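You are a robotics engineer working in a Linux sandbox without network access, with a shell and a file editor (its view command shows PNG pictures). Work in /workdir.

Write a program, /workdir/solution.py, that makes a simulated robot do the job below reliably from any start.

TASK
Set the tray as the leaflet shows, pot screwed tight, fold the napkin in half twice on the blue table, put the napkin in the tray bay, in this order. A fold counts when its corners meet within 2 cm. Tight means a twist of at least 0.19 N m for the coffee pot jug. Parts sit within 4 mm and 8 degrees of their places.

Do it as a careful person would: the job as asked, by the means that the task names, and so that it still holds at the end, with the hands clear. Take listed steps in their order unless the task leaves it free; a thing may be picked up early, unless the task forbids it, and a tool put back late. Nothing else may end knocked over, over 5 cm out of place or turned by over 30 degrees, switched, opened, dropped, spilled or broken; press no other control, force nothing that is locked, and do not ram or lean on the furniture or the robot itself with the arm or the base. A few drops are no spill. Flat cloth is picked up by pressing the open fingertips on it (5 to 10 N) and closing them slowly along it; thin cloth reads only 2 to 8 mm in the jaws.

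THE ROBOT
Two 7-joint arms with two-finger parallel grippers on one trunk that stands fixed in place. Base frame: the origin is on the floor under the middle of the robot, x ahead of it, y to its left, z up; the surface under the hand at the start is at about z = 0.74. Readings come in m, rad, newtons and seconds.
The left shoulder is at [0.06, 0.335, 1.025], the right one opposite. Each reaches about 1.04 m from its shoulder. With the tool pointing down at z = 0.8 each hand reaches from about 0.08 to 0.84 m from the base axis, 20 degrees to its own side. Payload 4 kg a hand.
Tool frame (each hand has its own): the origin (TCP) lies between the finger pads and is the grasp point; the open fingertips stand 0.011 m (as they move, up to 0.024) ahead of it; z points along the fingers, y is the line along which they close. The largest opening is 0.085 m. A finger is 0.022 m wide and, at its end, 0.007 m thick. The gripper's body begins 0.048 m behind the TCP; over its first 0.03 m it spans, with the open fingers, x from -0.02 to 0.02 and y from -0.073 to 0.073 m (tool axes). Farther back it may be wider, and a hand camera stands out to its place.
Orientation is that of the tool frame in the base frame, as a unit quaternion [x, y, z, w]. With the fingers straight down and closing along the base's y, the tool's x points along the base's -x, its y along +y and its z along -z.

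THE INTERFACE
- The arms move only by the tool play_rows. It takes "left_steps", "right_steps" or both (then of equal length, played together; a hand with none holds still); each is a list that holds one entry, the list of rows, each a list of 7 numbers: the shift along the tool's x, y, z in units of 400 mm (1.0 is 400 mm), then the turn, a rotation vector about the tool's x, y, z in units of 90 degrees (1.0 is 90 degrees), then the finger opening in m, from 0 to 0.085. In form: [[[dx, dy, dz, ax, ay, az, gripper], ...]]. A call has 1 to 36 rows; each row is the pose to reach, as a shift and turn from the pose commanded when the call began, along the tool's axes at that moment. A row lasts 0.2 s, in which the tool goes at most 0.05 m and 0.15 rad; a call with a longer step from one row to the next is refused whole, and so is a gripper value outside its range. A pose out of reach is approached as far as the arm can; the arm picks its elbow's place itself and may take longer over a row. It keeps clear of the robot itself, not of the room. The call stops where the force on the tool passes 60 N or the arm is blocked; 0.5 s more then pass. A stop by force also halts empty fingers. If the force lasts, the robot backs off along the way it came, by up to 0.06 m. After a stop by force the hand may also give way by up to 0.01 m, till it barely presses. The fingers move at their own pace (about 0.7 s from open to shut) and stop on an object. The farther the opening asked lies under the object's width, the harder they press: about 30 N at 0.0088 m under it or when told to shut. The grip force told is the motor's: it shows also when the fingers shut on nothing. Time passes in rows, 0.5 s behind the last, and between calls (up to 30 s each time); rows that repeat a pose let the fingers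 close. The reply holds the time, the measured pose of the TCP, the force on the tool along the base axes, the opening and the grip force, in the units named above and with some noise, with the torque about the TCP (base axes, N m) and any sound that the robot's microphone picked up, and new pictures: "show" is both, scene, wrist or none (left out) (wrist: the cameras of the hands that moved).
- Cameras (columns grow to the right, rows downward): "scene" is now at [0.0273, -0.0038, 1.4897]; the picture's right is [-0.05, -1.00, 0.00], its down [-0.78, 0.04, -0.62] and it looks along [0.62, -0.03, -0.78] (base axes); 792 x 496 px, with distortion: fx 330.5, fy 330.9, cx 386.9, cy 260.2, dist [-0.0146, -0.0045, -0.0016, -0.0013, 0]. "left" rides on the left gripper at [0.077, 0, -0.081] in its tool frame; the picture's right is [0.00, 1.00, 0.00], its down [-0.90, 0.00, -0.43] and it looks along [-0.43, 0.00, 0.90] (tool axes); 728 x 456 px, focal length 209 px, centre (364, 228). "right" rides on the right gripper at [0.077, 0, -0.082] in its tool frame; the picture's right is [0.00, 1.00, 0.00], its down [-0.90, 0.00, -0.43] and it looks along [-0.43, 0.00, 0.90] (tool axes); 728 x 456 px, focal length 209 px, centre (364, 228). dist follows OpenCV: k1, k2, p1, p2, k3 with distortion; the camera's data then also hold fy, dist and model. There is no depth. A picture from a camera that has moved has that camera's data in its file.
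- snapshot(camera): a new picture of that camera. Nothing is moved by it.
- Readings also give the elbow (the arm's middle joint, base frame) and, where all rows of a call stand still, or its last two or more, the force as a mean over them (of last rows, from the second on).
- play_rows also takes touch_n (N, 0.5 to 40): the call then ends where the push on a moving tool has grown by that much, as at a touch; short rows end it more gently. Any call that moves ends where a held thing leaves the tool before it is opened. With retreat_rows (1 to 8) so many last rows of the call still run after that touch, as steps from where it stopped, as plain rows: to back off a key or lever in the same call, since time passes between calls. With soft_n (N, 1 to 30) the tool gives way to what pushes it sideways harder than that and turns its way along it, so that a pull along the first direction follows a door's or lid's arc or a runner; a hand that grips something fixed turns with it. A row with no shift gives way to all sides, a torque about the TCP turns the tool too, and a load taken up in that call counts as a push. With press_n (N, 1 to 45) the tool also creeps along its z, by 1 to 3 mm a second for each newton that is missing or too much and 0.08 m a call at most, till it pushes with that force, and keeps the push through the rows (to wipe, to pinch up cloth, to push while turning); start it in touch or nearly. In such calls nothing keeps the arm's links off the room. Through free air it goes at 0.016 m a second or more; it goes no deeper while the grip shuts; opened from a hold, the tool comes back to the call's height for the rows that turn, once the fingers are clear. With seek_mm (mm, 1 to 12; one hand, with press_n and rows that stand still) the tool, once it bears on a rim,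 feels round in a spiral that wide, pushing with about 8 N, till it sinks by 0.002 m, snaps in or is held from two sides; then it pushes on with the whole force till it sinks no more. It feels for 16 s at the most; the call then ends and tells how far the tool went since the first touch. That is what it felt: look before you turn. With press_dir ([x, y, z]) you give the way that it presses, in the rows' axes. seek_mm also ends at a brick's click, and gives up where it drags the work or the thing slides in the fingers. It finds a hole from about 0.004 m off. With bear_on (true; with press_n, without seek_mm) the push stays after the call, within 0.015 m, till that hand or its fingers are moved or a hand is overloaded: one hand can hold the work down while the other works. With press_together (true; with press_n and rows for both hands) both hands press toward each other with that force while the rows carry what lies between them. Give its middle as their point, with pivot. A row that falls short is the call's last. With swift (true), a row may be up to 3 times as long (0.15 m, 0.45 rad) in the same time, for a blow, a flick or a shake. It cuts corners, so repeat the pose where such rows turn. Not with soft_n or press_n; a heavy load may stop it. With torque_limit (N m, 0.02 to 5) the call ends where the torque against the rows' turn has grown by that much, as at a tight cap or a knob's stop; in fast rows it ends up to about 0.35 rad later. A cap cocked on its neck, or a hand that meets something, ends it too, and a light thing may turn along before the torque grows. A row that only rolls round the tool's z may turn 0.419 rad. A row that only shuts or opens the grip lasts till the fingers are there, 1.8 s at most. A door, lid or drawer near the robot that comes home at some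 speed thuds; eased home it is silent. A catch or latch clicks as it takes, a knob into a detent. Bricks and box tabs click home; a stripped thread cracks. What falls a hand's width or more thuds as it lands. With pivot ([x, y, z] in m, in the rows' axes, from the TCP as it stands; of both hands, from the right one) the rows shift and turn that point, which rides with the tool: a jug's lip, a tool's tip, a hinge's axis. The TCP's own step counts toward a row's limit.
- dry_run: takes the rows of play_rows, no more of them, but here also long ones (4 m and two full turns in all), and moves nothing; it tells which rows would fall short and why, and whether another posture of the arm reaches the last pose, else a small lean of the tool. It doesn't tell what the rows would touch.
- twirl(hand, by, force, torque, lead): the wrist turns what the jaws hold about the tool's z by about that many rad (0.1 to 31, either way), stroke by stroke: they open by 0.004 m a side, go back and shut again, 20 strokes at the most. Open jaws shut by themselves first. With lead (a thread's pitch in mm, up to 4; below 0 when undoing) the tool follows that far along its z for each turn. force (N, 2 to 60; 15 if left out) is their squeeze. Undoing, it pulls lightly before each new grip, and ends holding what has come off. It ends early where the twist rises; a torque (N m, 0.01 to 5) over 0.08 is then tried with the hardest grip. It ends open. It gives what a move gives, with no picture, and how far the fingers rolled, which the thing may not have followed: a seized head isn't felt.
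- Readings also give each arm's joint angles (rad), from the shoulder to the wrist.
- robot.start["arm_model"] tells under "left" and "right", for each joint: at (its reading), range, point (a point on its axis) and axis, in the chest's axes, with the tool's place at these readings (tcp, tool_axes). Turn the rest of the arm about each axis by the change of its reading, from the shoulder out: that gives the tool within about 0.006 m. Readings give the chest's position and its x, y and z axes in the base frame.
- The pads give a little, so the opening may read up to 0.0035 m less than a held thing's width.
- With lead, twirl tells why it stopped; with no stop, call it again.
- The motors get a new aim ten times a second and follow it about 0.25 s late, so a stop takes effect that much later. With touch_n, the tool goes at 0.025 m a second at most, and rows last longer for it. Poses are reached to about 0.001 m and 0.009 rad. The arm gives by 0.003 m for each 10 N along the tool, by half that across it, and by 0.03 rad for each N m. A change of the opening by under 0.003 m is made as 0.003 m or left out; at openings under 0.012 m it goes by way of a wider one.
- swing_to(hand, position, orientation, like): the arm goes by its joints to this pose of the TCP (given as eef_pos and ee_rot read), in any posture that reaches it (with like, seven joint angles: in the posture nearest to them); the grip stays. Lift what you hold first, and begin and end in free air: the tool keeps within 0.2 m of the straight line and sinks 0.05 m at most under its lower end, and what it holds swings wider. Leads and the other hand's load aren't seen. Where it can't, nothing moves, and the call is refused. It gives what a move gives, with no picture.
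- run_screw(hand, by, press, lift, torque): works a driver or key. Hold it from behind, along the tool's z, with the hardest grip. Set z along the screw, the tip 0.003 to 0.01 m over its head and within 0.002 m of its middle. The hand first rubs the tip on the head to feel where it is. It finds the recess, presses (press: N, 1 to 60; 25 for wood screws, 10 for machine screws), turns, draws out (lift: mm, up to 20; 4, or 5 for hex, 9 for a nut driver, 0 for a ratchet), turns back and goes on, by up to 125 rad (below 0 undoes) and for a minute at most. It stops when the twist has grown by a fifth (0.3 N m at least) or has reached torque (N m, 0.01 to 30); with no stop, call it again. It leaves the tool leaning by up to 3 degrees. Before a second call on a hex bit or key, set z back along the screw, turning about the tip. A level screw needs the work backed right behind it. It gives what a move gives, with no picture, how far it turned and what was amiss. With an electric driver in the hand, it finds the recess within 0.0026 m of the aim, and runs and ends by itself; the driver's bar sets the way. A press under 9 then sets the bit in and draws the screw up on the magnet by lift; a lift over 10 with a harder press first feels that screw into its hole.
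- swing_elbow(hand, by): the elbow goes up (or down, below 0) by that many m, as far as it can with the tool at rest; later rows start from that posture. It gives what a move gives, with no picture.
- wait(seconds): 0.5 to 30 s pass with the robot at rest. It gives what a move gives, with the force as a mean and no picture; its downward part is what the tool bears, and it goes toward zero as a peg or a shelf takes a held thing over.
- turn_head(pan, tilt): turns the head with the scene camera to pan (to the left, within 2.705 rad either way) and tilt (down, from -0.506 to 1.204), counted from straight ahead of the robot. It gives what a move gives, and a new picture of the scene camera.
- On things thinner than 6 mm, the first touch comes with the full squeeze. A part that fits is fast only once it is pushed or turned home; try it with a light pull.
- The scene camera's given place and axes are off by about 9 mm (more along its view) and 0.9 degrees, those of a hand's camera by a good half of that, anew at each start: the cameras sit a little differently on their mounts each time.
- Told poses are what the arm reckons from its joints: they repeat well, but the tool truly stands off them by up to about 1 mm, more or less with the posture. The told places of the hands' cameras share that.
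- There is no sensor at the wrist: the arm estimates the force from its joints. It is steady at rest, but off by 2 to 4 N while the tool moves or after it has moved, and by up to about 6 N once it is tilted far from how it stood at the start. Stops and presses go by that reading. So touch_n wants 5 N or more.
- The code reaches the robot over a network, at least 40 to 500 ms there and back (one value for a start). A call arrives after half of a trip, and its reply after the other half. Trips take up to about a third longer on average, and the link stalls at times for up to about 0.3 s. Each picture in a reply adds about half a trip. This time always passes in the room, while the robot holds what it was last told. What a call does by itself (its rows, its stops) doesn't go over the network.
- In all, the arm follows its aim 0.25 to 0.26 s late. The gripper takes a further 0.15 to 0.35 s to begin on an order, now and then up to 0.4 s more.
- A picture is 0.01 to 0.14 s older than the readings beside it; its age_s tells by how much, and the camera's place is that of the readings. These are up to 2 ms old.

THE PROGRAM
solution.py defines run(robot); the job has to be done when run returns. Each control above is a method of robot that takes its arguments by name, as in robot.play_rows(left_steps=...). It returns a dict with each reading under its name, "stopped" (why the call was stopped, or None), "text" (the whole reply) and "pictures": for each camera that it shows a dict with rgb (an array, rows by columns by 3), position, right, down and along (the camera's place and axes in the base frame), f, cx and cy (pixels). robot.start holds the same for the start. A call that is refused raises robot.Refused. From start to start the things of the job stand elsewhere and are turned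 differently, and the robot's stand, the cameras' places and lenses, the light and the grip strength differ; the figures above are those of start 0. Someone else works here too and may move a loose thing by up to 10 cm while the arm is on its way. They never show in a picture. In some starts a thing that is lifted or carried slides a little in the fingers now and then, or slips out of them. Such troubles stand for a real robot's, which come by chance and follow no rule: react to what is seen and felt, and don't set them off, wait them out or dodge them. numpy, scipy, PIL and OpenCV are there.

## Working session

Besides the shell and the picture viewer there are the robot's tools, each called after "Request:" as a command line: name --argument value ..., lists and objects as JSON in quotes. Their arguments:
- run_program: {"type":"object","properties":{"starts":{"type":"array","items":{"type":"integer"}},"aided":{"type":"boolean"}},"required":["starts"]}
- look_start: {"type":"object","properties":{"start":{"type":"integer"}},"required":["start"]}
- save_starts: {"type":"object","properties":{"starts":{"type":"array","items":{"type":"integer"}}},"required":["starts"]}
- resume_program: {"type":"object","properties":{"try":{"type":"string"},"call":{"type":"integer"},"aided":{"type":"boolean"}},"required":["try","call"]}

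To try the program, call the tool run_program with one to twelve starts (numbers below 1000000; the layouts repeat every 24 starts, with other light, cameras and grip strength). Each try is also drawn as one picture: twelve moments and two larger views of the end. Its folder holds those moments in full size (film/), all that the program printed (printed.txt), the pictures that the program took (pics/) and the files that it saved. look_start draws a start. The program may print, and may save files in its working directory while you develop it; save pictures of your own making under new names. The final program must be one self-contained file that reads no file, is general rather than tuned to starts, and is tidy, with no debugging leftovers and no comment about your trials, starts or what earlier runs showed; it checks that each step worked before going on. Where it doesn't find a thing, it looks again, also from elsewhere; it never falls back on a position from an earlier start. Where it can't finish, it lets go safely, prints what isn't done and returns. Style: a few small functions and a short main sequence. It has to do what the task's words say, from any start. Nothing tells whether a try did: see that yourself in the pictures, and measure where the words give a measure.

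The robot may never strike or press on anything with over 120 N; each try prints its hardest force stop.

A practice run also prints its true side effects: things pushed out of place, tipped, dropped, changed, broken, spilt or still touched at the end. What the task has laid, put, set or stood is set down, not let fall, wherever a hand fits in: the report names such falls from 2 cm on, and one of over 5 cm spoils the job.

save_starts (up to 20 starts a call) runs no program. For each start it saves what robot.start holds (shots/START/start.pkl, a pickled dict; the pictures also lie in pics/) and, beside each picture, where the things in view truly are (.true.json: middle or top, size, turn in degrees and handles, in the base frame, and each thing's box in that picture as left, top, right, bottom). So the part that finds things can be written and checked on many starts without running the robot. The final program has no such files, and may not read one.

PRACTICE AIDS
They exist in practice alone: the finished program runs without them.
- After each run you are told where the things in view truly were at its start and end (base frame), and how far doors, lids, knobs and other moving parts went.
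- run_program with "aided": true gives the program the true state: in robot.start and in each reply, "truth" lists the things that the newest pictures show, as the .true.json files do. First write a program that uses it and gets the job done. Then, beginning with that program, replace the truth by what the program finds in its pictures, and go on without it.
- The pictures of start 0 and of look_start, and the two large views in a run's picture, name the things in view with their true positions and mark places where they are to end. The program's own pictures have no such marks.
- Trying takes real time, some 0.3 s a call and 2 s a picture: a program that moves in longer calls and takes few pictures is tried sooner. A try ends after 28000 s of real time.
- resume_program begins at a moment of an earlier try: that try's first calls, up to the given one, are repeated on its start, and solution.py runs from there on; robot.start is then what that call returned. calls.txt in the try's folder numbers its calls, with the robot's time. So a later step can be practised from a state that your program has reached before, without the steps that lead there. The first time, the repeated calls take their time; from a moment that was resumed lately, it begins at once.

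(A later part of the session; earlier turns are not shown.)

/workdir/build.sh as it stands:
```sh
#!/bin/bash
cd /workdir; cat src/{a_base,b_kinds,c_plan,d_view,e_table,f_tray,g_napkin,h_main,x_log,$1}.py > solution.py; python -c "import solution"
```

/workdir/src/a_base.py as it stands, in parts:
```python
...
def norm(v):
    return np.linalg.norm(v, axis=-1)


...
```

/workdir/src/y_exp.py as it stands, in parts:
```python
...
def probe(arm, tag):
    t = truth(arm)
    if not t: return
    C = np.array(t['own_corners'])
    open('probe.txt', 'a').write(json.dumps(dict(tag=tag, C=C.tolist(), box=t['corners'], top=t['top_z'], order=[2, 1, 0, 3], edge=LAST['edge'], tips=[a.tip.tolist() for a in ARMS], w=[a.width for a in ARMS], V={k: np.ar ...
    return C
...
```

Request:
run_program --starts '[2051,2052,2054,2055,2056,2057,2060,2061]'

```text
start 2051: the program ran to its end; ended at 585 s after 307 calls; force stops 0; side effects: none; picture: runs/070_start2051/film.png
truly, at the start (base frame, m): coffee pot boiler middle [0.747, 0.003, 0.772], turned -82.0 degrees; coffee funnel middle [0.465, 0.107, 0.765], turned -64.0 degrees; filter gasket middle [0.496, -0.275, 0.762], turned -99.0 degrees; coffee pot lid middle [0.65, -0.023, 0.757], turned -89.0 degrees; demitasse middle [0.493, -0.385, 0.762], turned -155.0 degrees; demitasse middle [0.529, -0.627, 0.762], turned -150.0 degrees; blue sugar bowl middle [0.475, 0.033, 0.758], turned -84.0 degrees; sugar bowl lid middle [0.57, 0.042, 0.755], turned -76.0 degrees; coffee pot jug middle [0.478, -0.08, 0.775], turned 94.0 degrees; napkin middle [0.677, 0.253, 0.74], its own corners [[0.517, 0.406, 0.741], [0.524, 0.104, 0.741], [0.827, 0.105, 0.741], [0.821, 0.407, 0.742]], 100% lying open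; blue table top [0.765, -0.05, 0.74], turned -90.0 degrees; tray bay top [0.67, -0.382, 0.745], turned -90.0 degrees; funnel rest middle [0.501, -0.24, 0.759], turned -99.0 degrees; coffee tray middle [0.67, -0.3, 0.75], turned -90.0 degrees
truly, at the end (base frame, m): coffee pot boiler middle [0.723, -0.163, 0.778], turned 115.0 degrees; coffee pot lid middle [0.723, -0.163, 0.884], turned 157.0 degrees; demitasse middle [0.609, -0.151, 0.768], turned -124.0 degrees; demitasse middle [0.609, -0.232, 0.768], turned -86.0 degrees; blue sugar bowl middle [0.737, -0.236, 0.764], turned -54.0 degrees; sugar bowl lid middle [0.737, -0.236, 0.79], turned -56.0 degrees; coffee pot jug middle [0.723, -0.173, 0.838], turned -90.0 degrees; napkin middle [0.657, -0.398, 0.752], its own corners [[0.587, -0.464, 0.747], [0.593, -0.465, 0.747], [0.6, -0.466, 0.747], [0.596, -0.47, 0.751]], 24% lying open; blue table top [0.765, -0.05, 0.74], turned -90.0 degrees; tray bay top [0.67, -0.382, 0.745], turned -90.0 degrees; coffee tray middle [0.67, -0.3, 0.75], turned -90.0 degrees; funnel rest middle [0.501, -0.24, 0.759], turned -99.0 degrees; coffee tray leaflet middle [1.003, -0.296, 0.873], turned -93.0 degrees

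start 2052: the program ran to its end; ended at 619 s after 323 calls; force stops 0; side effects: none; picture: runs/070_start2052/film.png
truly, at the start (base frame, m): coffee pot boiler middle [0.815, 0.069, 0.772], turned -1.0 degrees; coffee funnel middle [0.52, -0.163, 0.779], turned -87.0 degrees; filter gasket middle [0.524, -0.233, 0.762], turned -87.0 degrees; coffee pot lid middle [0.707, 0.031, 0.757], turned -93.0 degrees; demitasse middle [0.519, -0.374, 0.762], turned -121.0 degrees; demitasse middle [0.6, -0.577, 0.762], turned -132.0 degrees; blue sugar bowl middle [0.533, 0.074, 0.758], turned -75.0 degrees; sugar bowl lid middle [0.618, 0.026, 0.755], turned 121.0 degrees; coffee pot jug middle [0.522, -0.048, 0.775], turned 94.0 degrees; napkin middle [0.651, 0.292, 0.74], its own corners [[0.488, 0.443, 0.741], [0.501, 0.141, 0.741], [0.804, 0.147, 0.741], [0.792, 0.449, 0.742]], 100% lying open; blue table top [0.815, 0.0, 0.74], turned -90.0 degrees; tray bay top [0.72, -0.332, 0.745], turned -90.0 degrees; funnel rest middle [0.522, -0.198, 0.759], turned -87.0 degrees; coffee tray middle [0.72, -0.25, 0.75], turned -90.0 degrees
truly, at the end (base frame, m): coffee pot boiler middle [0.771, -0.111, 0.778], turned -163.0 degrees; coffee pot lid middle [0.772, -0.111, 0.884], turned 166.0 degrees; demitasse middle [0.658, -0.102, 0.768], turned -100.0 degrees; demitasse middle [0.657, -0.182, 0.768], turned -81.0 degrees; blue sugar bowl middle [0.786, -0.186, 0.764], turned -45.0 degrees; sugar bowl lid middle [0.787, -0.185, 0.79], turned 150.0 degrees; coffee pot jug middle [0.772, -0.121, 0.838], turned -89.0 degrees; napkin middle [0.713, -0.34, 0.752], its own corners [[0.637, -0.399, 0.749], [0.644, -0.412, 0.747], [0.651, -0.406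, 0.747], [0.645, -0.403, 0.752]], 26% lying open; blue table top [0.815, 0.0, 0.74], turned -90.0 degrees; tray bay top [0.72, -0.331, 0.745], turned -90.0 degrees; coffee tray middle [0.72, -0.249, 0.75], turned -90.0 degrees; funnel rest middle [0.522, -0.198, 0.759], turned -87.0 degrees; coffee tray leaflet middle [1.05, -0.239, 0.873], turned -87.0 degrees

start 2054: the program ran to its end; ended at 577 s after 289 calls; force stops 0; side effects: none; picture: runs/070_start2054/film.png
truly, at the start (base frame, m): coffee pot boiler middle [0.797, 0.027, 0.772], turned -178.0 degrees; coffee funnel middle [0.476, -0.154, 0.779], turned -87.0 degrees; filter gasket middle [0.479, -0.224, 0.762], turned -87.0 degrees; coffee pot lid middle [0.689, 0.08, 0.757], turned -88.0 degrees; demitasse middle [0.458, -0.308, 0.762], turned -169.0 degrees; demitasse middle [0.508, -0.46, 0.762], turned -160.0 degrees; blue sugar bowl middle [0.565, 0.08, 0.758], turned -142.0 degrees; sugar bowl lid middle [0.658, -0.006, 0.755], turned -138.0 degrees; coffee pot jug middle [0.49, -0.045, 0.775], turned 90.0 degrees; napkin middle [0.573, 0.311, 0.74], its own corners [[0.416, 0.468, 0.741], [0.417, 0.165, 0.741], [0.721, 0.161, 0.741], [0.72, 0.462, 0.742]], 100% lying open; blue table top [0.765, 0.0, 0.74], turned -90.0 degrees; tray bay top [0.67, -0.332, 0.745], turned -90.0 degrees; funnel rest middle [0.477, -0.189, 0.759], turned -87.0 degrees; coffee tray middle [0.67, -0.25, 0.75], turned -90.0 degrees
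truly, at the end (base frame, m): coffee pot boiler middle [0.722, -0.112, 0.778], turned 11.0 degrees; coffee pot lid middle [0.722, -0.111, 0.884], turned 172.0 degrees; demitasse middle [0.608, -0.101, 0.768], turned -150.0 degrees; demitasse middle [0.608, -0.181, 0.768], turned -111.0 degrees; blue sugar bowl middle [0.736, -0.186, 0.764], turned -112.0 degrees; sugar bowl lid middle [0.736, -0.187, 0.79], turned -119.0 degrees; coffee pot jug middle [0.722, -0.122, 0.838], turned -91.0 degrees; napkin middle [0.664, -0.338, 0.749], its own corners [[0.591, -0.414, 0.748], [0.592, -0.411, 0.747], [0.597, -0.408, 0.747], [0.607, -0.405, 0.751]], 26% lying open; blue table top [0.765, 0.0, 0.74], turned -90.0 degrees; tray bay top [0.67, -0.331, 0.745], turned -90.0 degrees; coffee tray middle [0.67, -0.249, 0.75], turned -90.0 degrees; funnel rest middle [0.477, -0.189, 0.759], turned -87.0 degrees; coffee tray leaflet middle [0.958, -0.256, 0.873], turned -97.0 degrees

start 2055: the program ran to its end; ended at 625 s after 293 calls; force stops 0; side effects: none; picture: runs/070_start2055/film.png
truly, at the start (base frame, m): coffee pot boiler middle [0.784, 0.03, 0.772], turned -106.0 degrees; coffee funnel middle [0.501, -0.181, 0.779], turned -89.0 degrees; filter gasket middle [0.502, -0.251, 0.762], turned -89.0 degrees; coffee pot lid middle [0.659, 0.035, 0.757], turned -109.0 degrees; demitasse middle [0.533, -0.533, 0.762], turned 132.0 degrees; demitasse middle [0.479, -0.383, 0.762], turned 18.0 degrees; blue sugar bowl middle [0.473, 0.079, 0.758], turned -86.0 degrees; sugar bowl lid middle [0.55, 0.1, 0.755], turned -95.0 degrees; coffee pot jug middle [0.452, -0.035, 0.775], turned -132.0 degrees; napkin middle [0.66, 0.341, 0.74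], its own corners [[0.454, 0.422, 0.741], [0.576, 0.145, 0.741], [0.856, 0.263, 0.741], [0.734, 0.539, 0.742]], 100% lying open; blue table top [0.765, 0.0, 0.74], turned -90.0 degrees; tray bay top [0.67, -0.332, 0.745], turned -90.0 degrees; funnel rest middle [0.501, -0.216, 0.759], turned -89.0 degrees; coffee tray middle [0.67, -0.25, 0.75], turned -90.0 degrees
truly, at the end (base frame, m): coffee pot boiler middle [0.723, -0.112, 0.778], turned -55.0 degrees; coffee pot lid middle [0.723, -0.112, 0.884], turned 148.0 degrees; demitasse middle [0.608, -0.181, 0.768], turned -167.0 degrees; demitasse middle [0.608, -0.1, 0.768], turned 48.0 degrees; blue sugar bowl middle [0.736, -0.187, 0.764], turned -66.0 degrees; sugar bowl lid middle [0.737, -0.187, 0.79], turned -75.0 degrees; coffee pot jug middle [0.723, -0.123, 0.838], turned -91.0 degrees; napkin middle [0.667, -0.346, 0.75], its own corners [[0.583, -0.384, 0.748], [0.587, -0.404, 0.748], [0.594, -0.402, 0.747], [0.589, -0.399, 0.749]], 26% lying open; blue table top [0.765, 0.0, 0.74], turned -90.0 degrees; tray bay top [0.67, -0.332, 0.745], turned -90.0 degrees; coffee tray middle [0.67, -0.25, 0.75], turned -90.0 degrees; funnel rest middle [0.501, -0.216, 0.759], turned -89.0 degrees; coffee tray leaflet middle [0.952, -0.3, 0.873], turned -87.0 degrees

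start 2056: the program ran to its end; ended at 603 s after 303 calls; force stops 0; side effects: none; picture: runs/070_start2056/film.png
truly, at the start (base frame, m): coffee pot boiler middle [0.838, 0.112, 0.772], turned 174.0 degrees; coffee funnel middle [0.46, -0.275, 0.765], turned -165.0 degrees; filter gasket middle [0.452, -0.167, 0.762], turned -95.0 degrees; coffee pot lid middle [0.724, 0.104, 0.757], turned -95.0 degrees; demitasse middle [0.402, -0.344, 0.762], turned 92.0 degrees; demitasse middle [0.496, -0.484, 0.762], turned -60.0 degrees; blue sugar bowl middle [0.517, 0.04, 0.758], turned -97.0 degrees; sugar bowl lid middle [0.51, 0.132, 0.755], turned -77.0 degrees; coffee pot jug middle [0.425, 0.013, 0.775], turned 97.0 degrees; napkin middle [0.556, 0.343, 0.74], its own corners [[0.402, 0.503, 0.741], [0.397, 0.2, 0.741], [0.701, 0.19, 0.741], [0.706, 0.492, 0.742]], 100% lying open; blue table top [0.715, 0.05, 0.74], turned -90.0 degrees; tray bay top [0.62, -0.282, 0.745], turned -90.0 degrees; funnel rest middle [0.455, -0.132, 0.759], turned -95.0 degrees; coffee tray middle [0.62, -0.2, 0.75], turned -90.0 degrees; coffee tray leaflet middle [0.901, -0.206, 0.873], turned -95.0 degrees
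truly, at the end (base frame, m): coffee pot boiler middle [0.674, -0.062, 0.778], turned 12.0 degrees; coffee pot lid middle [0.673, -0.061, 0.884], turned 161.0 degrees; demitasse middle [0.559, -0.051, 0.768], turned 108.0 degrees; demitasse middle [0.56, -0.131, 0.768], turned -6.0 degrees; blue sugar bowl middle [0.687, -0.136, 0.764], turned -107.0 degrees; sugar bowl lid middle [0.687, -0.136, 0.79], turned -67.0 degrees; coffee pot jug middle [0.674, -0.072, 0.838], turned -86.0 degrees; napkin middle [0.615, -0.297, 0.75], its own corners [[0.538, -0.361, 0.748], [0.542, -0.363, 0.748], [0.548, -0.359, 0.747], [0.548, -0.366, 0.751]], 25% lying open; blue table top [0.715, 0.05, 0.74], turned -90.0 degrees; tray bay top [0.62, -0.282, 0.745], turned -90.0 degrees; coffee tray middle [0.62, -0.2, 0.75], turned -90.0 degrees; funnel rest middle [0.455, -0.132, 0.759], turned -95.0 degrees; coffee tray leaflet middle [0.901, -0.236, 0.873], turned -92.0 degrees

start 2057: the program ran to its end; ended at 690 s after 346 calls; force stops 0; side effects: none; picture: runs/070_start2057/film.png
truly, at the start (base frame, m): coffee pot boiler middle [0.795, -0.032, 0.772], turned -10.0 degrees; coffee funnel middle [0.462, -0.219, 0.779], turned -74.0 degrees; filter gasket middle [0.481, -0.286, 0.762], turned -74.0 degrees; coffee pot lid middle [0.662, 0.009, 0.757], turned 15.0 degrees; demitasse middle [0.504, -0.384, 0.762], turned 94.0 degrees; demitasse middle [0.489, -0.55, 0.762], turned -30.0 degrees; blue sugar bowl middle [0.434, 0.018, 0.758], turned -81.0 degrees; sugar bowl lid middle [0.536, 0.031, 0.755], turned -124.0 degrees; coffee pot jug middle [0.498, -0.09, 0.775], turned 93.0 degrees; napkin middle [0.649, 0.276, 0.74], its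 own corners [[0.535, 0.466, 0.741], [0.462, 0.173, 0.741], [0.755, 0.094, 0.741], [0.828, 0.387, 0.742]], 100% lying open; blue table top [0.765, -0.05, 0.74], turned -90.0 degrees; tray bay top [0.67, -0.382, 0.745], turned -90.0 degrees; funnel rest middle [0.471, -0.253, 0.759], turned -74.0 degrees; coffee tray middle [0.67, -0.3, 0.75], turned -90.0 degrees
truly, at the end (base frame, m): coffee pot boiler middle [0.723, -0.162, 0.778], turned -160.0 degrees; coffee pot lid middle [0.724, -0.162, 0.884], turned -94.0 degrees; demitasse middle [0.61, -0.151, 0.768], turned 123.0 degrees; demitasse middle [0.609, -0.231, 0.768], turned -32.0 degrees; blue sugar bowl middle [0.738, -0.236, 0.764], turned 42.0 degrees; sugar bowl lid middle [0.738, -0.236, 0.79], turned -103.0 degrees; coffee pot jug middle [0.724, -0.172, 0.838], turned -88.0 degrees; napkin middle [0.658, -0.393, 0.756], its own corners [[0.594, -0.462, 0.75], [0.596, -0.461, 0.749], [0.603, -0.462, 0.749], [0.594, -0.46, 0.756]], 23% lying open; blue table top [0.765, -0.05, 0.74], turned -90.0 degrees; tray bay top [0.671, -0.382, 0.745], turned -90.0 degrees; coffee tray middle [0.671, -0.3, 0.75], turned -90.0 degrees; funnel rest middle [0.471, -0.253, 0.759], turned -74.0 degrees; coffee tray leaflet middle [0.998, -0.244, 0.873], turned -87.0 degrees

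start 2060: the program ran to its end; ended at 600 s after 309 calls; force stops 0; side effects: none; picture: runs/070_start2060/film.png
truly, at the start (base frame, m): coffee pot boiler middle [0.75, 0.039, 0.772], turned 162.0 degrees; coffee funnel middle [0.49, -0.157, 0.779], turned -89.0 degrees; filter gasket middle [0.492, -0.227, 0.762], turned -89.0 degrees; coffee pot lid middle [0.65, 0.02, 0.757], turned -90.0 degrees; demitasse middle [0.505, -0.314, 0.762], turned 165.0 degrees; demitasse middle [0.5, -0.506, 0.762], turned -23.0 degrees; blue sugar bowl middle [0.522, 0.092, 0.758], turned -63.0 degrees; sugar bowl lid middle [0.562, 0.002, 0.755], turned -168.0 degrees; coffee pot jug middle [0.477, -0.035, 0.775], turned 95.0 degrees; napkin middle [0.672, 0.279, 0.74], its own corners [[0.503, 0.422, 0.741], [0.528, 0.121, 0.741], [0.831, 0.141, 0.741], [0.806, 0.442, 0.742]], 100% lying open; blue table top [0.765, 0.0, 0.74], turned -90.0 degrees; tray bay top [0.67, -0.332, 0.745], turned -90.0 degrees; funnel rest middle [0.491, -0.192, 0.759], turned -89.0 degrees; coffee tray middle [0.67, -0.25, 0.75], turned -90.0 degrees
truly, at the end (base frame, m): coffee pot boiler middle [0.723, -0.111, 0.778], turned -3.0 degrees; coffee pot lid middle [0.724, -0.112, 0.884], turned 157.0 degrees; demitasse middle [0.611, -0.101, 0.768], turned -165.0 degrees; demitasse middle [0.609, -0.181, 0.768], turned 28.0 degrees; blue sugar bowl middle [0.737, -0.187, 0.764], turned -35.0 degrees; sugar bowl lid middle [0.738, -0.186, 0.79], turned -148.0 degrees; coffee pot jug middle [0.723, -0.121, 0.838], turned -91.0 degrees; napkin middle [0.663, -0.347, 0.753], its own corners [[0.582, -0.403, 0.747], [0.593, -0.41, 0.748], [0.6, -0.409, 0.747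], [0.59, -0.408, 0.75]], 25% lying open; blue table top [0.765, 0.0, 0.74], turned -90.0 degrees; tray bay top [0.671, -0.332, 0.745], turned -90.0 degrees; coffee tray middle [0.671, -0.25, 0.75], turned -90.0 degrees; funnel rest middle [0.491, -0.192, 0.759], turned -89.0 degrees; coffee tray leaflet middle [0.97, -0.174, 0.873], turned -100.0 degrees

start 2061: the program ran to its end; ended at 737 s after 294 calls; force stops 0; side effects: none; picture: runs/070_start2061/film.png
truly, at the start (base frame, m): coffee pot boiler middle [0.763, 0.022, 0.772], turned -16.0 degrees; coffee funnel middle [0.44, -0.161, 0.765], turned 176.0 degrees; filter gasket middle [0.491, -0.247, 0.762], turned -90.0 degrees; coffee pot lid middle [0.661, 0.025, 0.757], turned -81.0 degrees; demitasse middle [0.48, -0.35, 0.762], turned -104.0 degrees; demitasse middle [0.55, -0.528, 0.762], turned 82.0 degrees; blue sugar bowl middle [0.486, 0.067, 0.758], turned 132.0 degrees; sugar bowl lid middle [0.563, 0.07, 0.755], turned -86.0 degrees; coffee pot jug middle [0.486, -0.042, 0.775], turned 93.0 degrees; napkin middle [0.604, 0.334, 0.74], its own corners [[0.49, 0.524, 0.741], [0.417, 0.231, 0.741], [0.71, 0.152, 0.741], [0.783, 0.445, 0.742]], 100% lying open; blue table top [0.765, 0.0, 0.74], turned -90.0 degrees; tray bay top [0.67, -0.332, 0.745], turned -90.0 degrees; funnel rest middle [0.491, -0.212, 0.759], turned -90.0 degrees; coffee tray middle [0.67, -0.25, 0.75], turned -90.0 degrees
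truly, at the end (base frame, m): coffee pot boiler middle [0.724, -0.111, 0.778], turned -175.0 degrees; coffee pot lid middle [0.724, -0.111, 0.884], turned -150.0 degrees; demitasse middle [0.61, -0.1, 0.768], turned -84.0 degrees; demitasse middle [0.609, -0.181, 0.768], turned 133.0 degrees; blue sugar bowl middle [0.737, -0.186, 0.764], turned 162.0 degrees; sugar bowl lid middle [0.738, -0.186, 0.79], turned -67.0 degrees; coffee pot jug middle [0.724, -0.121, 0.838], turned -88.0 degrees; napkin middle [0.66, -0.347, 0.752], its own corners [[0.589, -0.421, 0.751], [0.588, -0.417, 0.747], [0.592, -0.417, 0.747], [0.604, -0.416, 0.754]], 26% lying open; blue table top [0.765, 0.0, 0.74], turned -90.0 degrees; tray bay top [0.671, -0.331, 0.745], turned -90.0 degrees; coffee tray middle [0.671, -0.249, 0.75], turned -90.0 degrees; funnel rest middle [0.491, -0.212, 0.759], turned -90.0 degrees; coffee tray leaflet middle [0.959, -0.319, 0.873], turned -97.0 degrees
```

```bash
cd /workdir; cat > /tmp/S.py <<'E'
import numpy as np, itertools
C={2051:[[0.587,-0.464,0.747],[0.593,-0.465,0.747],[0.6,-0.466,0.747],[0.596,-0.47,0.751]],
2052:[[0.637,-0.399,0.749],[0.644,-0.412,0.747],[0.651,-0.406,0.747],[0.645,-0.403,0.752]],
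2054:[[0.591,-0.414,0.748],[0.592,-0.411,0.747],[0.597,-0.408,0.747],[0.607,-0.405,0.751]],
2055:[[0.583,-0.384,0.748],[0.587,-0.404,0.748],[0.594,-0.402,0.747],[0.589,-0.399,0.749]],
2056:[[0.538,-0.361,0.748],[0.542,-0.363,0.748],[0.548,-0.359,0.747],[0.548,-0.366,0.751]],
2057:[[0.594,-0.462,0.75],[0.596,-0.461,0.749],[0.603,-0.462,0.749],[0.594,-0.46,0.756]],
2060:[[0.582,-0.403,0.747],[0.593,-0.41,0.748],[0.6,-0.409,0.747],[0.59,-0.408,0.75]],
2061:[[0.589,-0.421,0.751],[0.588,-0.417,0.747],[0.592,-0.417,0.747],[0.604,-0.416,0.754]]}
for k,c in C.items():
    c=np.array(c); print(k, round(1000*max(np.linalg.norm(a-b) for a,b in itertools.combinations(c,2)),1), np.round(1000*(c-c[1:3].mean(0))).astype(int).tolist())
E
python /tmp/S.py; for d in runs/070_*; do echo $d; cat $d/printed.txt; done; cat src/y_exp.py; cat dev/exp.sh
```

```text
2051 13.2 [[-10, 2, 0], [-4, 1, 0], [3, -1, 0], [-1, -4, 4]]
2052 15.8 [[-10, 10, 2], [-3, -3, 0], [4, 3, 0], [-2, 6, 5]]
2054 18.6 [[-4, -5, 1], [-3, -2, 0], [2, 2, 0], [12, 4, 4]]
2055 21.1 [[-8, 19, 0], [-4, -1, 0], [3, 1, -1], [-2, 4, 1]]
2056 11.6 [[-7, 0, 0], [-3, -2, 0], [3, 2, -1], [3, -5, 3]]
2057 11.6 [[-5, -1, 1], [-3, 1, 0], [4, -1, 0], [-5, 2, 7]]
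2060 19.0 [[-15, 6, -1], [-4, -1, 0], [3, 1, -1], [-7, 2, 2]]
2061 17.5 [[-1, -4, 4], [-2, 0, 0], [2, 0, 0], [14, 1, 7]]
runs/070_start2051
runs/070_start2052
runs/070_start2054
runs/070_start2055
runs/070_start2056
runs/070_start2057
runs/070_start2060
runs/070_start2061
V = {}
def truth(arm):
    for cam in (arm.name, 'scene'):
        arm.robot.snapshot(camera=cam); t = [t for t in LAST['truth'] if t['name'] == 'napkin']
        if t: return t[0]
def probe(arm, tag):
    t = truth(arm)
    if not t: return
    C = np.array(t['own_corners'])
    open('probe.txt', 'a').write(json.dumps(dict(tag=tag, C=C.tolist(), box=t['corners'], top=t['top_z'], order=[2, 1, 0, 3], edge=LAST['edge'], tips=[a.tip.tolist() for a in ARMS], w=[a.width for a in ARMS], V={k: np.array(v).tolist() for k, v in V.items()})) + '\n')
    return C
def spy_on(name, before=False):
    f = globals()[name]
    def g(*a, **k):
        if before: probe(ARMS[1], name + '0')
        r = f(*a, **k); probe(ARMS[1], name); return r
    globals()[name] = g
class Table:
    def __init__(s, robot):
        T = {t['name']: t for t in robot.start['truth']}
        c = T['tray bay']['top']; s.tray = np.array([c[0], c[1] + 0.082, TRAY_FLOOR]); s.edge = c[0] - 0.2655; s.heading = 0.0
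        s.napkin = np.array(T['napkin']['own_corners'])[[3, 0, 1, 2]] * [1, 1, 0]
        s.p = np.array([(*t['centre'][:2], 0.04, t['centre'][2] + t['size'][2] / 2) for t in T.values() if t['name'] in TRUE.values()])
    def posts(s): return s.p
    def bay(s): return s.tray - 0.082 * Y
def find_napkin(arms, middle, height=0):
    t = truth(arms[0]); C = np.array(t['own_corners']) * [1, 1, 0]
    if t['lies_open'] > 0.9: return C[[3, 0, 1, 2]]
    c = np.array([C[:, 0].mean() - 0.002, (C[:, 1].mean() + C[:, 1].min()) / 2, 0]); return c + 0.145 * np.array([X + Y, Y, 0 * X, X])
def check(*a): pass

def scoop(arm, edge, y, heading, side, layers):
    way, R = toward(heading), sideways(heading, side)
    across = R[:, 1] * np.sign(R[2, 1])
    under = np.array([edge - 0.002 - 0.011 * abs(way[1]), y, TABLE])
    out, low, high, half = under - 0.045 * way, -0.03 * UP, 0.005 * UP, across * OPEN / 2
    move({arm: by_tips(out + 0.02 * UP + half, R, OPEN)})
    for further in (0.002, 0.007, 0.012):
        bite = under + high + (0.002 * layers + further + (V['adv'] - 0.006) * (layers == 2)) * way
        tips = np.r_[line(arm.tip - half, out + low, 3), line(out + low, under + low, 3),
                     line(under + low, under + high, 5), line(under + high, bite, 3)]
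        move({arm: by_tips(tips + half, R, OPEN)})
        widths = np.r_[np.linspace(0.075, 0.012, 8), 0, 0]
        move({arm: by_tips(bite + np.outer([OPEN, *widths[:-1]], across / 2), R, widths)})
        log('scooped', np.array([arm.width]))
        if 0.0007 * layers < arm.width < 0.008:
            return
        print('regrip', end=' ')
        widths = line(0.003, OPEN, 8)
        move({arm: by_tips(bite + np.outer(widths, across / 2), R, widths) + by_tips(under + high + half, R, OPEN)})
    raise Failed("the napkin's corners could not be gripped")

def flip(ends):
    n = V['n']; rows, poses = np.arange(1, n + 1)[:, None] * 36 / n, {}
    roll, gone, rise = (np.interp(rows, *V[k]) for k in ('roll', 'gone', 'rise')); roll = roll * np.pi
    for arm, (tip, R) in ends.items():
        axis = arm.R[:, 2] * np.sign(arm.R[0, 2])
        rest = turn_between(turn(np.pi * axis) @ arm.R, R)
        tips = arm.tip + (tip - arm.tip) * gone + rise * UP - arm.side * V['slack'] * np.sin(roll) * X
        poses[arm] = by_tips(tips, turn(rest * gone) @ turn(roll * axis) @ arm.R, 0)
    cuts = [0, *V['stops'], n]
    for a, b in zip(cuts, cuts[1:]):
        move({arm: p[a:b] for arm, p in poses.items()}, swivel=0.149)
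        if V['stops']: probe(ARMS[1], 'row%d' % b); ARMS[0].robot.snapshot(camera='left')

def fold_second(left, right, table, spine):
    slant = np.interp(table.edge, [0.37, 0.455], [0.25, 0.03])
    right.go(level(spine, 0.88) - 0.115 * X + 0.065 * Y, frame(Y, 0.25 * Y))
    right.swing(level(spine, 0.87) - 0.16 * X, sideways(slant, -1), like=[0.7, 1.1, -0.9, 1.5, 1.7, 1.1, 2.7])
    C = probe(right, 'scoop0'); held, lying = level(C[[0, 3]].mean(0)) + [-0.001, 0.0015, 0], level(C[1:3].mean(0)) + [0.001, -0.001, 0]
    scoop(right, table.edge, held[1] - V['inset'], slant, -1, 2)
    across = unit(held - lying)
    ahead, heading = np.cross(across, UP), 2 * bearing(across) - np.pi - slant
    def mirrored(tip, further, beyond, height):
        way = 2 * (tip - (held + lying) / 2) @ across + beyond
        return level(tip - way * across + further * ahead, TABLE + height)
    lean = np.interp(table.edge, [0.355, 0.455], [0.6, V['lean']])
    flip({left: (mirrored(left.tip, *V['L']), frame(across, -0.25 * ahead)),
          right: (mirrored(right.tip, *V['R']), sideways(heading if V['head'] is None else V['head'], 1, lean))})
    if V['pin']:
        let_go([left])
        spot = level(right.tip + V['pin'][0] * ahead + V['pin'][1] * across, TABLE); R = frame(across, -V['pin'][2] * ahead)
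        move({left: by_tips([spot + 0.05 * UP + 0.02 * ahead, spot + 0.025 * UP], R, 0)})
        move({left: by_tips(spot + 0.003 * UP, R, 0)}, step=0.006)
        left.go(press_n=4); log('pin', left.tip - spot, left.force); probe(right, 'pin')
    way = -across + V['inplane'] * UP * (across @ right.R[:, 1]) / right.R[2, 1]
    aside = [*[right.tip] * 4, *line(right.tip, right.tip + 0.035 * way + 0.003 * UP, 5)]
    paths = {right: by_tips(aside, right.R, V['w'])}
    if not V['pin']: paths[left] = by_tips([left.tip] * 9, left.R, [0.012, 0.018] + [0.024] * 7)
    move(paths)
    let_go([right] if V['pin'] else [left, right])
    if V['pin']: left.go(left.p + 0.04 * UP, step=0.01)
    left.go(np.array([0.55, 0.4, 0.95]))
    pat(right, np.array([table.edge + 0.018, lying[1] + 0.025, TABLE]), frame(Y, 0 * X))
    return find_napkin([right], lying)

M = [0, 3, 12, 25, 28, 34, 36]
V.update(head=None, inplane=0, adv=0.006, inset=0.017, lean=0.6, w=0.012, L=[0.001, 0.005, 0.016], R=[0.005, -0.001, 0.014], bay=0, n=36, stops=[], pin=None, slack=0.008,
         roll=([0, 25], [0, 1]), gone=(M, [0, 0.07, 0.24, 0.45, 0.62, 0.96, 1]), rise=(M, [0, 0.04, 0.075, 0.095, 0.095, 0.02, 0]))
for _n in ('let_go', 'flip', 'pat', 'scoop'): spy_on(_n)
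ARMS = []
def run(robot):
    d = dice(robot); pick = lambda *a: a[d.integers(len(a))]
    exec(PLAN)
    robot = Spy(robot); left, right = Arm(robot, 'left'), Arm(robot, 'right'); log(V); ARMS.extend([left, right])
    try:
        table = Table(robot); LAST['edge'] = table.edge
        right.unwind(); fold_napkin(left, right, table)
        if V.get('bay'): right.go(right.p + 0.1 * UP); put_in_bay(right, table)
    except Failed as e: print('FAILED', e)
#!/bin/bash
cd /workdir; ./build.sh y_exp; echo "PLAN = '''$1'''" >> solution.py; python -c "import solution"
```

View /workdir/runs/070_start2055/film.png

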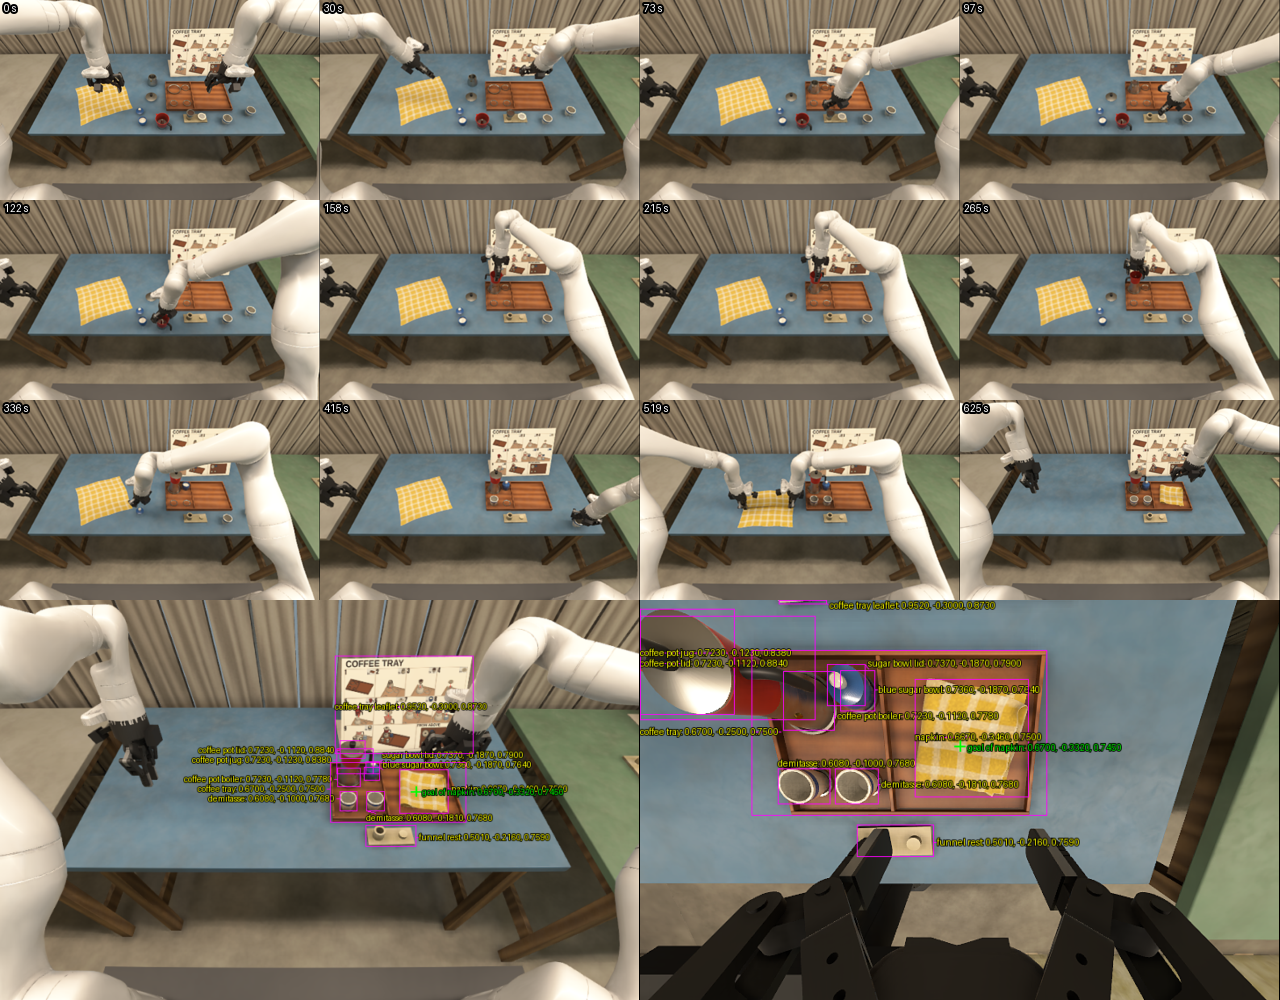

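```bash
cd /workdir
cat > dev/t1.py <<'E'
import sys, json, glob, numpy as np, collections
np.set_printoptions(precision=1, suppress=True, linewidth=200)
D=collections.defaultdict(list)
for r in sys.argv[1:]:
  for d in sorted(glob.glob(f'runs/{r}_*')):
    try: P=[json.loads(l) for l in open(d+'/probe.txt')]
    except Exception: continue
    seen=collections.Counter()
    for p in P:
        seen[p['tag']]+=1
        C=np.array(p['C'])*1000
        D[p['tag']+str(seen[p['tag']])].append(np.r_[C[0]-C[3], C[1]-C[2], C[[0,3]].mean(0)-C[1:3].mean(0), C[1:3,0].mean()-p['edge']*1000, C[[0,3],0].mean()-p['edge']*1000])
for k,v in D.items():
    v=np.array(v); print(f'{k:10s}{len(v):3d} c0-c3',v[:,:3].mean(0),v[:,:3].std(0),'c1-c2',v[:,3:6].mean(0),v[:,3:6].std(0),'t-b',v[:,6:9].mean(0),v[:,6:9].std(0),'over',v[:,9:].mean(0),v[:,9:].std(0))
E
python dev/t1.py 064; echo; python dev/t1.py 069; echo; python dev/t1.py 065 066 067
```

```text
pinch1      8 c0-c3 [-257.6    4.6   -1. ] [ 6. 55.  0.] c1-c2 [-263.5    4.2    0. ] [ 6.8 55.7  0. ] t-b [ -1.7 296.1   0.5] [62.8  6.6  0. ] over [227.1 225.4] [44.8 53. ]
lay1        8 c0-c3 [-5.6  6.4  2.9] [0.9 0.9 0.8] c1-c2 [-3.6  5.4  4.8] [1.2 1.  0.8] t-b [  2.6 302.2   2.7] [0.8 0.4 0.9] over [-19.3 -16.7] [1.  0.5]
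let_go1     8 c0-c3 [-5.6  6.1  2.9] [0.9 0.8 0.8] c1-c2 [-4.   5.1  4.9] [1.  0.8 0.8] t-b [  2.2 302.1   2.5] [0.7 0.3 1.1] over [-18.9 -16.7] [0.8 0.5]
scoop01     8 c0-c3 [-5.6  6.   2.8] [0.9 0.7 1.1] c1-c2 [-3.8  5.1  4.9] [1.1 0.6 1.1] t-b [  2.1 302.4   1.9] [0.7 0.2 1.2] over [-18.6 -16.6] [0.9 0.6]
scoop1      8 c0-c3 [-5.9  5.1  7.9] [0.6 1.1 0.8] c1-c2 [-3.8  5.2  4.8] [1.1 0.4 0.8] t-b [  7.8 291.1  35.2] [1.6 1.2 2.4] over [-18.7 -10.9] [0.9 1.2]
flip1       8 c0-c3 [-5.8  0.5  7.4] [0.7 1.3 1.1] c1-c2 [-2.8  3.6  5.2] [1.6 0.7 1.2] t-b [15.5 10.3 39.2] [3.2 5.7 2.3] over [-22.1  -6.6] [2.9 1. ]
let_go2     8 c0-c3 [-8.4  0.5 -4.8] [2.7 5.2 3.6] c1-c2 [-3.1  3.6  4.6] [1.5 0.9 1.1] t-b [ 3.4 -3.3 12.9] [5.  5.  5.3] over [-22.1 -18.7] [2.7 4.3]
pat1        8 c0-c3 [-7.5  2.6 -3.8] [3.3 7.4 3. ] c1-c2 [-3.1  3.8  4.1] [1.8 0.4 1.3] t-b [ 1.6 -2.9  5.3] [5.4 6.8 2.8] over [-21.8 -20.2] [2.6 4.4]
scoop02     8 c0-c3 [-7.5  2.6 -3.8] [3.3 7.4 3. ] c1-c2 [-3.1  3.8  4.1] [1.8 0.4 1.3] t-b [ 1.6 -2.9  5.3] [5.4 6.8 2.8] over [-21.8 -20.2] [2.6 4.4]
scoop2      8 c0-c3 [-4.4  4.5 -2.4] [6.2 7.7 5.1] c1-c2 [-4.4 -0.1  6.8] [1.  0.9 1.4] t-b [ 1.1 -6.3  7.8] [4.5 4.1 2.6] over [-12.9 -11.8] [4. 4.]
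lay2        8 c0-c3 [-4.4  3.6 -2.6] [6.1 7.  5.1] c1-c2 [-3.6  0.8  7.2] [1.1 0.7 1.7] t-b [ 2.6 -4.8  8.3] [4.8 3.8 2.9] over [206.8 209.4] [5.1 3.6]
let_go3     8 c0-c3 [-5.8 -0.5 -3.6] [ 5.2 10.1  1.1] c1-c2 [-6.  -2.1  0.6] [2.  1.2 1. ] t-b [-1.2 -3.3  2.9] [5.3 3.9 1.4] over [192.4 191.1] [3.8 5.1]
pat2        8 c0-c3 [-5.6 -0.1 -3.5] [ 5.6 10.3  1.1] c1-c2 [-6.1 -2.   0.8] [1.8 1.3 0.8] t-b [-1.5 -3.4  2.8] [5.4 3.9 1.2] over [192.4 190.9] [3.9 5.2]

let_go1    12 c0-c3 [-6.8  6.5  1.4] [2.  1.9 1.3] c1-c2 [-4.6  4.9  3.9] [1.9 1.7 2.5] t-b [  4.  302.    4.4] [2.8 0.4 1.9] over [-19.2 -15.2] [0.9 2.3]
scoop01    12 c0-c3 [-6.9  6.4  1.4] [2.  2.1 1.6] c1-c2 [-4.7  5.2  3.8] [2.2 1.8 2.5] t-b [  3.8 301.9   4. ] [2.5 0.5 1.8] over [-19.  -15.2] [0.9 2. ]
scoop1     12 c0-c3 [-6.   4.8  8.8] [1.3 2.6 1.8] c1-c2 [-4.5  5.   3.9] [1.9 1.6 2.8] t-b [  8.8 291.2  34.6] [1.5 0.9 1.9] over [-19.  -10.2] [0.9 1.2]
flip1      12 c0-c3 [-6.2  1.8  8.1] [0.7 1.6 1.5] c1-c2 [-3.2  3.6  3.5] [2.3 2.  2.5] t-b [14.3 13.1 41. ] [3.9 3.4 4.1] over [-21.8  -7.5] [2.  2.8]
let_go2    12 c0-c3 [-10.1   1.6  -4.3] [3.7 5.4 4.9] c1-c2 [-3.7  3.7  3.5] [2.4 1.7 2.6] t-b [ 4.  -0.  12.2] [3.5 6.  5.1] over [-21.8 -17.8] [2.2 3. ]
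pat1       12 c0-c3 [-8.8  2.1 -6.2] [3.4 7.5 4.5] c1-c2 [-3.4  3.9  3.2] [2.2 1.6 2.6] t-b [ 3.7 -1.8  6.4] [3.7 8.8 2.5] over [-21.6 -17.9] [2.3 3.5]
scoop2     12 c0-c3 [-5.6  2.8  1.2] [4.8 7.5 4.3] c1-c2 [-6.4  0.2  7.4] [2.8 2.1 1.4] t-b [ 0.8 -6.5  8.3] [4.3 6.7 5. ] over [-11.8 -11. ] [2.8 2.8]
let_go3    12 c0-c3 [-8.1 -2.2 -3.8] [ 3.2 10.3  1.6] c1-c2 [-6.7 -2.2  0.9] [2.5 1.7 0.6] t-b [-0.8 -3.7  4.1] [4.  8.  2.5] over [192.3 191.5] [2.3 3. ]
pat2       12 c0-c3 [-7.8 -2.2 -4. ] [ 3.5 10.4  1.9] c1-c2 [-6.8 -2.3  0.7] [2.4 1.8 0.5] t-b [-0.9 -3.8  3.8] [4.3 8.  2.2] over [192.4 191.5] [2.5 3.2]

let_go1    24 c0-c3 [-6.2  6.6  2.4] [1.3 1.5 1.1] c1-c2 [-4.5  5.3  4. ] [2.  1.6 1.9] t-b [  3.2 302.2   3.1] [2.6 0.5 1.8] over [-19.2 -16. ] [1.2 2.1]
scoop01    24 c0-c3 [-6.2  6.3  2.1] [1.3 1.5 1.3] c1-c2 [-4.7  5.3  4. ] [2.1 1.6 1.7] t-b [  3.1 302.2   3.1] [2.5 0.4 1.8] over [-18.9 -15.7] [1.1 1.9]
scoop1     24 c0-c3 [-5.7  5.5  8.4] [0.9 2.3 1.6] c1-c2 [-4.6  5.2  4.1] [2.1 1.5 1.7] t-b [  8.1 291.5  34.1] [2.4 1.7 3. ] over [-18.9 -10.8] [1.2 1.6]
row31       4 c0-c3 [-3.   4.8  8.8] [1.2 1.1 1.5] c1-c2 [-5.   5.2  3.5] [1.6 0.8 0.5] t-b [ 12.8 273.2  72.6] [2.5 0.6 2.6] over [-19.   -6.2] [1.2 1.6]
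row71       4 c0-c3 [-1.8  2.2  9.8] [2.  0.8 1.3] c1-c2 [-4.8  5.2  2.8] [1.9 0.8 0.8] t-b [ 20.2 251.5  91. ] [1.8 1.4 3.5] over [-19.1   1.1] [1.5 1.3]
row121      4 c0-c3 [-1.2 -0.2  9.8] [2.6 0.4 0.8] c1-c2 [-4.8  5.   2.5] [1.3 0.7 0.5] t-b [ 23.2 222.4 112.6] [2.5 2.2 3.5] over [-19.1   4.1] [1.8 1.8]
row181      4 c0-c3 [-3.8 -2.2  8.2] [1.8 0.8 1.3] c1-c2 [-4.5  5.2  3. ] [1.7 0.4 0.7] t-b [ 20.4 191.8 120.9] [2.2 2.4 3.5] over [-19.5   0.9] [2.1 1.3]
row251      4 c0-c3 [-5.5 -0.5  7. ] [1.1 1.5 1.4] c1-c2 [-4.2  4.8  2.5] [1.8 0.4 0.9] t-b [ 13.6 158.4 130. ] [0.5 2.3 2.7] over [-19.9  -6.2] [1.8 1.7]
row281      4 c0-c3 [-5.5  0.2  7.5] [1.1 1.6 1.8] c1-c2 [-4.   5.   2.8] [1.6 0.7 0.8] t-b [ 12.2 112.9 131.4] [1.3 2.1 2.5] over [-20.2  -8. ] [1.4 2.4]
row311      4 c0-c3 [-6.   0.8  7.5] [1.2 2.2 1.1] c1-c2 [-4.5  4.5  2.8] [1.7 0.9 0.8] t-b [11.5 67.6 96.1] [1.5 2.1 3.3] over [-20.   -8.5] [1.7 2.4]
row341      4 c0-c3 [-5.5  1.   7.2] [1.1 2.4 1.8] c1-c2 [-4.5  4.2  3.2] [1.7 1.1 1.5] t-b [12.8 22.9 59. ] [1.8 2.2 3.2] over [-20.7  -8. ] [1.1 2.7]
row361      4 c0-c3 [-5.5  1.   7. ] [1.1 2.4 1.4] c1-c2 [-3.5  4.5  2.8] [1.5 1.1 1.5] t-b [15.2 11.2 37.1] [3.5 2.8 4. ] over [-23.2  -8. ] [1.8 2.9]
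flip1      24 c0-c3 [-5.9  0.5  7.2] [1.7 4.  1.9] c1-c2 [-3.4  4.1  4.1] [2.2 1.9 1.9] t-b [15.1 14.9 36.5] [5.4 6.7 4.7] over [-22.7  -7.6] [2.7 3.8]
let_go2    24 c0-c3 [-8.2 -1.  -0.2] [3.7 4.9 6.5] c1-c2 [-3.8  4.1  4.1] [2.5 2.1 1.6] t-b [ 8.9  7.6 23. ] [ 6.6  6.8 10.1] over [-23.8 -14.9] [3.1 5. ]
pat1       24 c0-c3 [-8.5  0.2 -6.6] [4.7 6.2 3.9] c1-c2 [-3.7  4.   3.5] [2.2 2.  2.4] t-b [1.9 3.5 7.5] [5.4 8.  4.8] over [-23.2 -21.3] [2.9 4.5]
pin1       10 c0-c3 [-5.9 -1.3  6.8] [2.  4.4 2.4] c1-c2 [-4.4  4.6  4.4] [3.3 2.7 1.9] t-b [13.2 10.8 33.6] [7.  4.7 4.9] over [-24.9 -11.6] [4.2 5. ]
let_go3    10 c0-c3 [-11.5  -1.3  -0.5] [3.5 5.1 3.1] c1-c2 [-4.5  4.   4. ] [3.  2.6 2.2] t-b [ 2.7  4.8 23.2] [9.1 4.8 7.7] over [-24.1 -21.4] [3.6 6.4]
```

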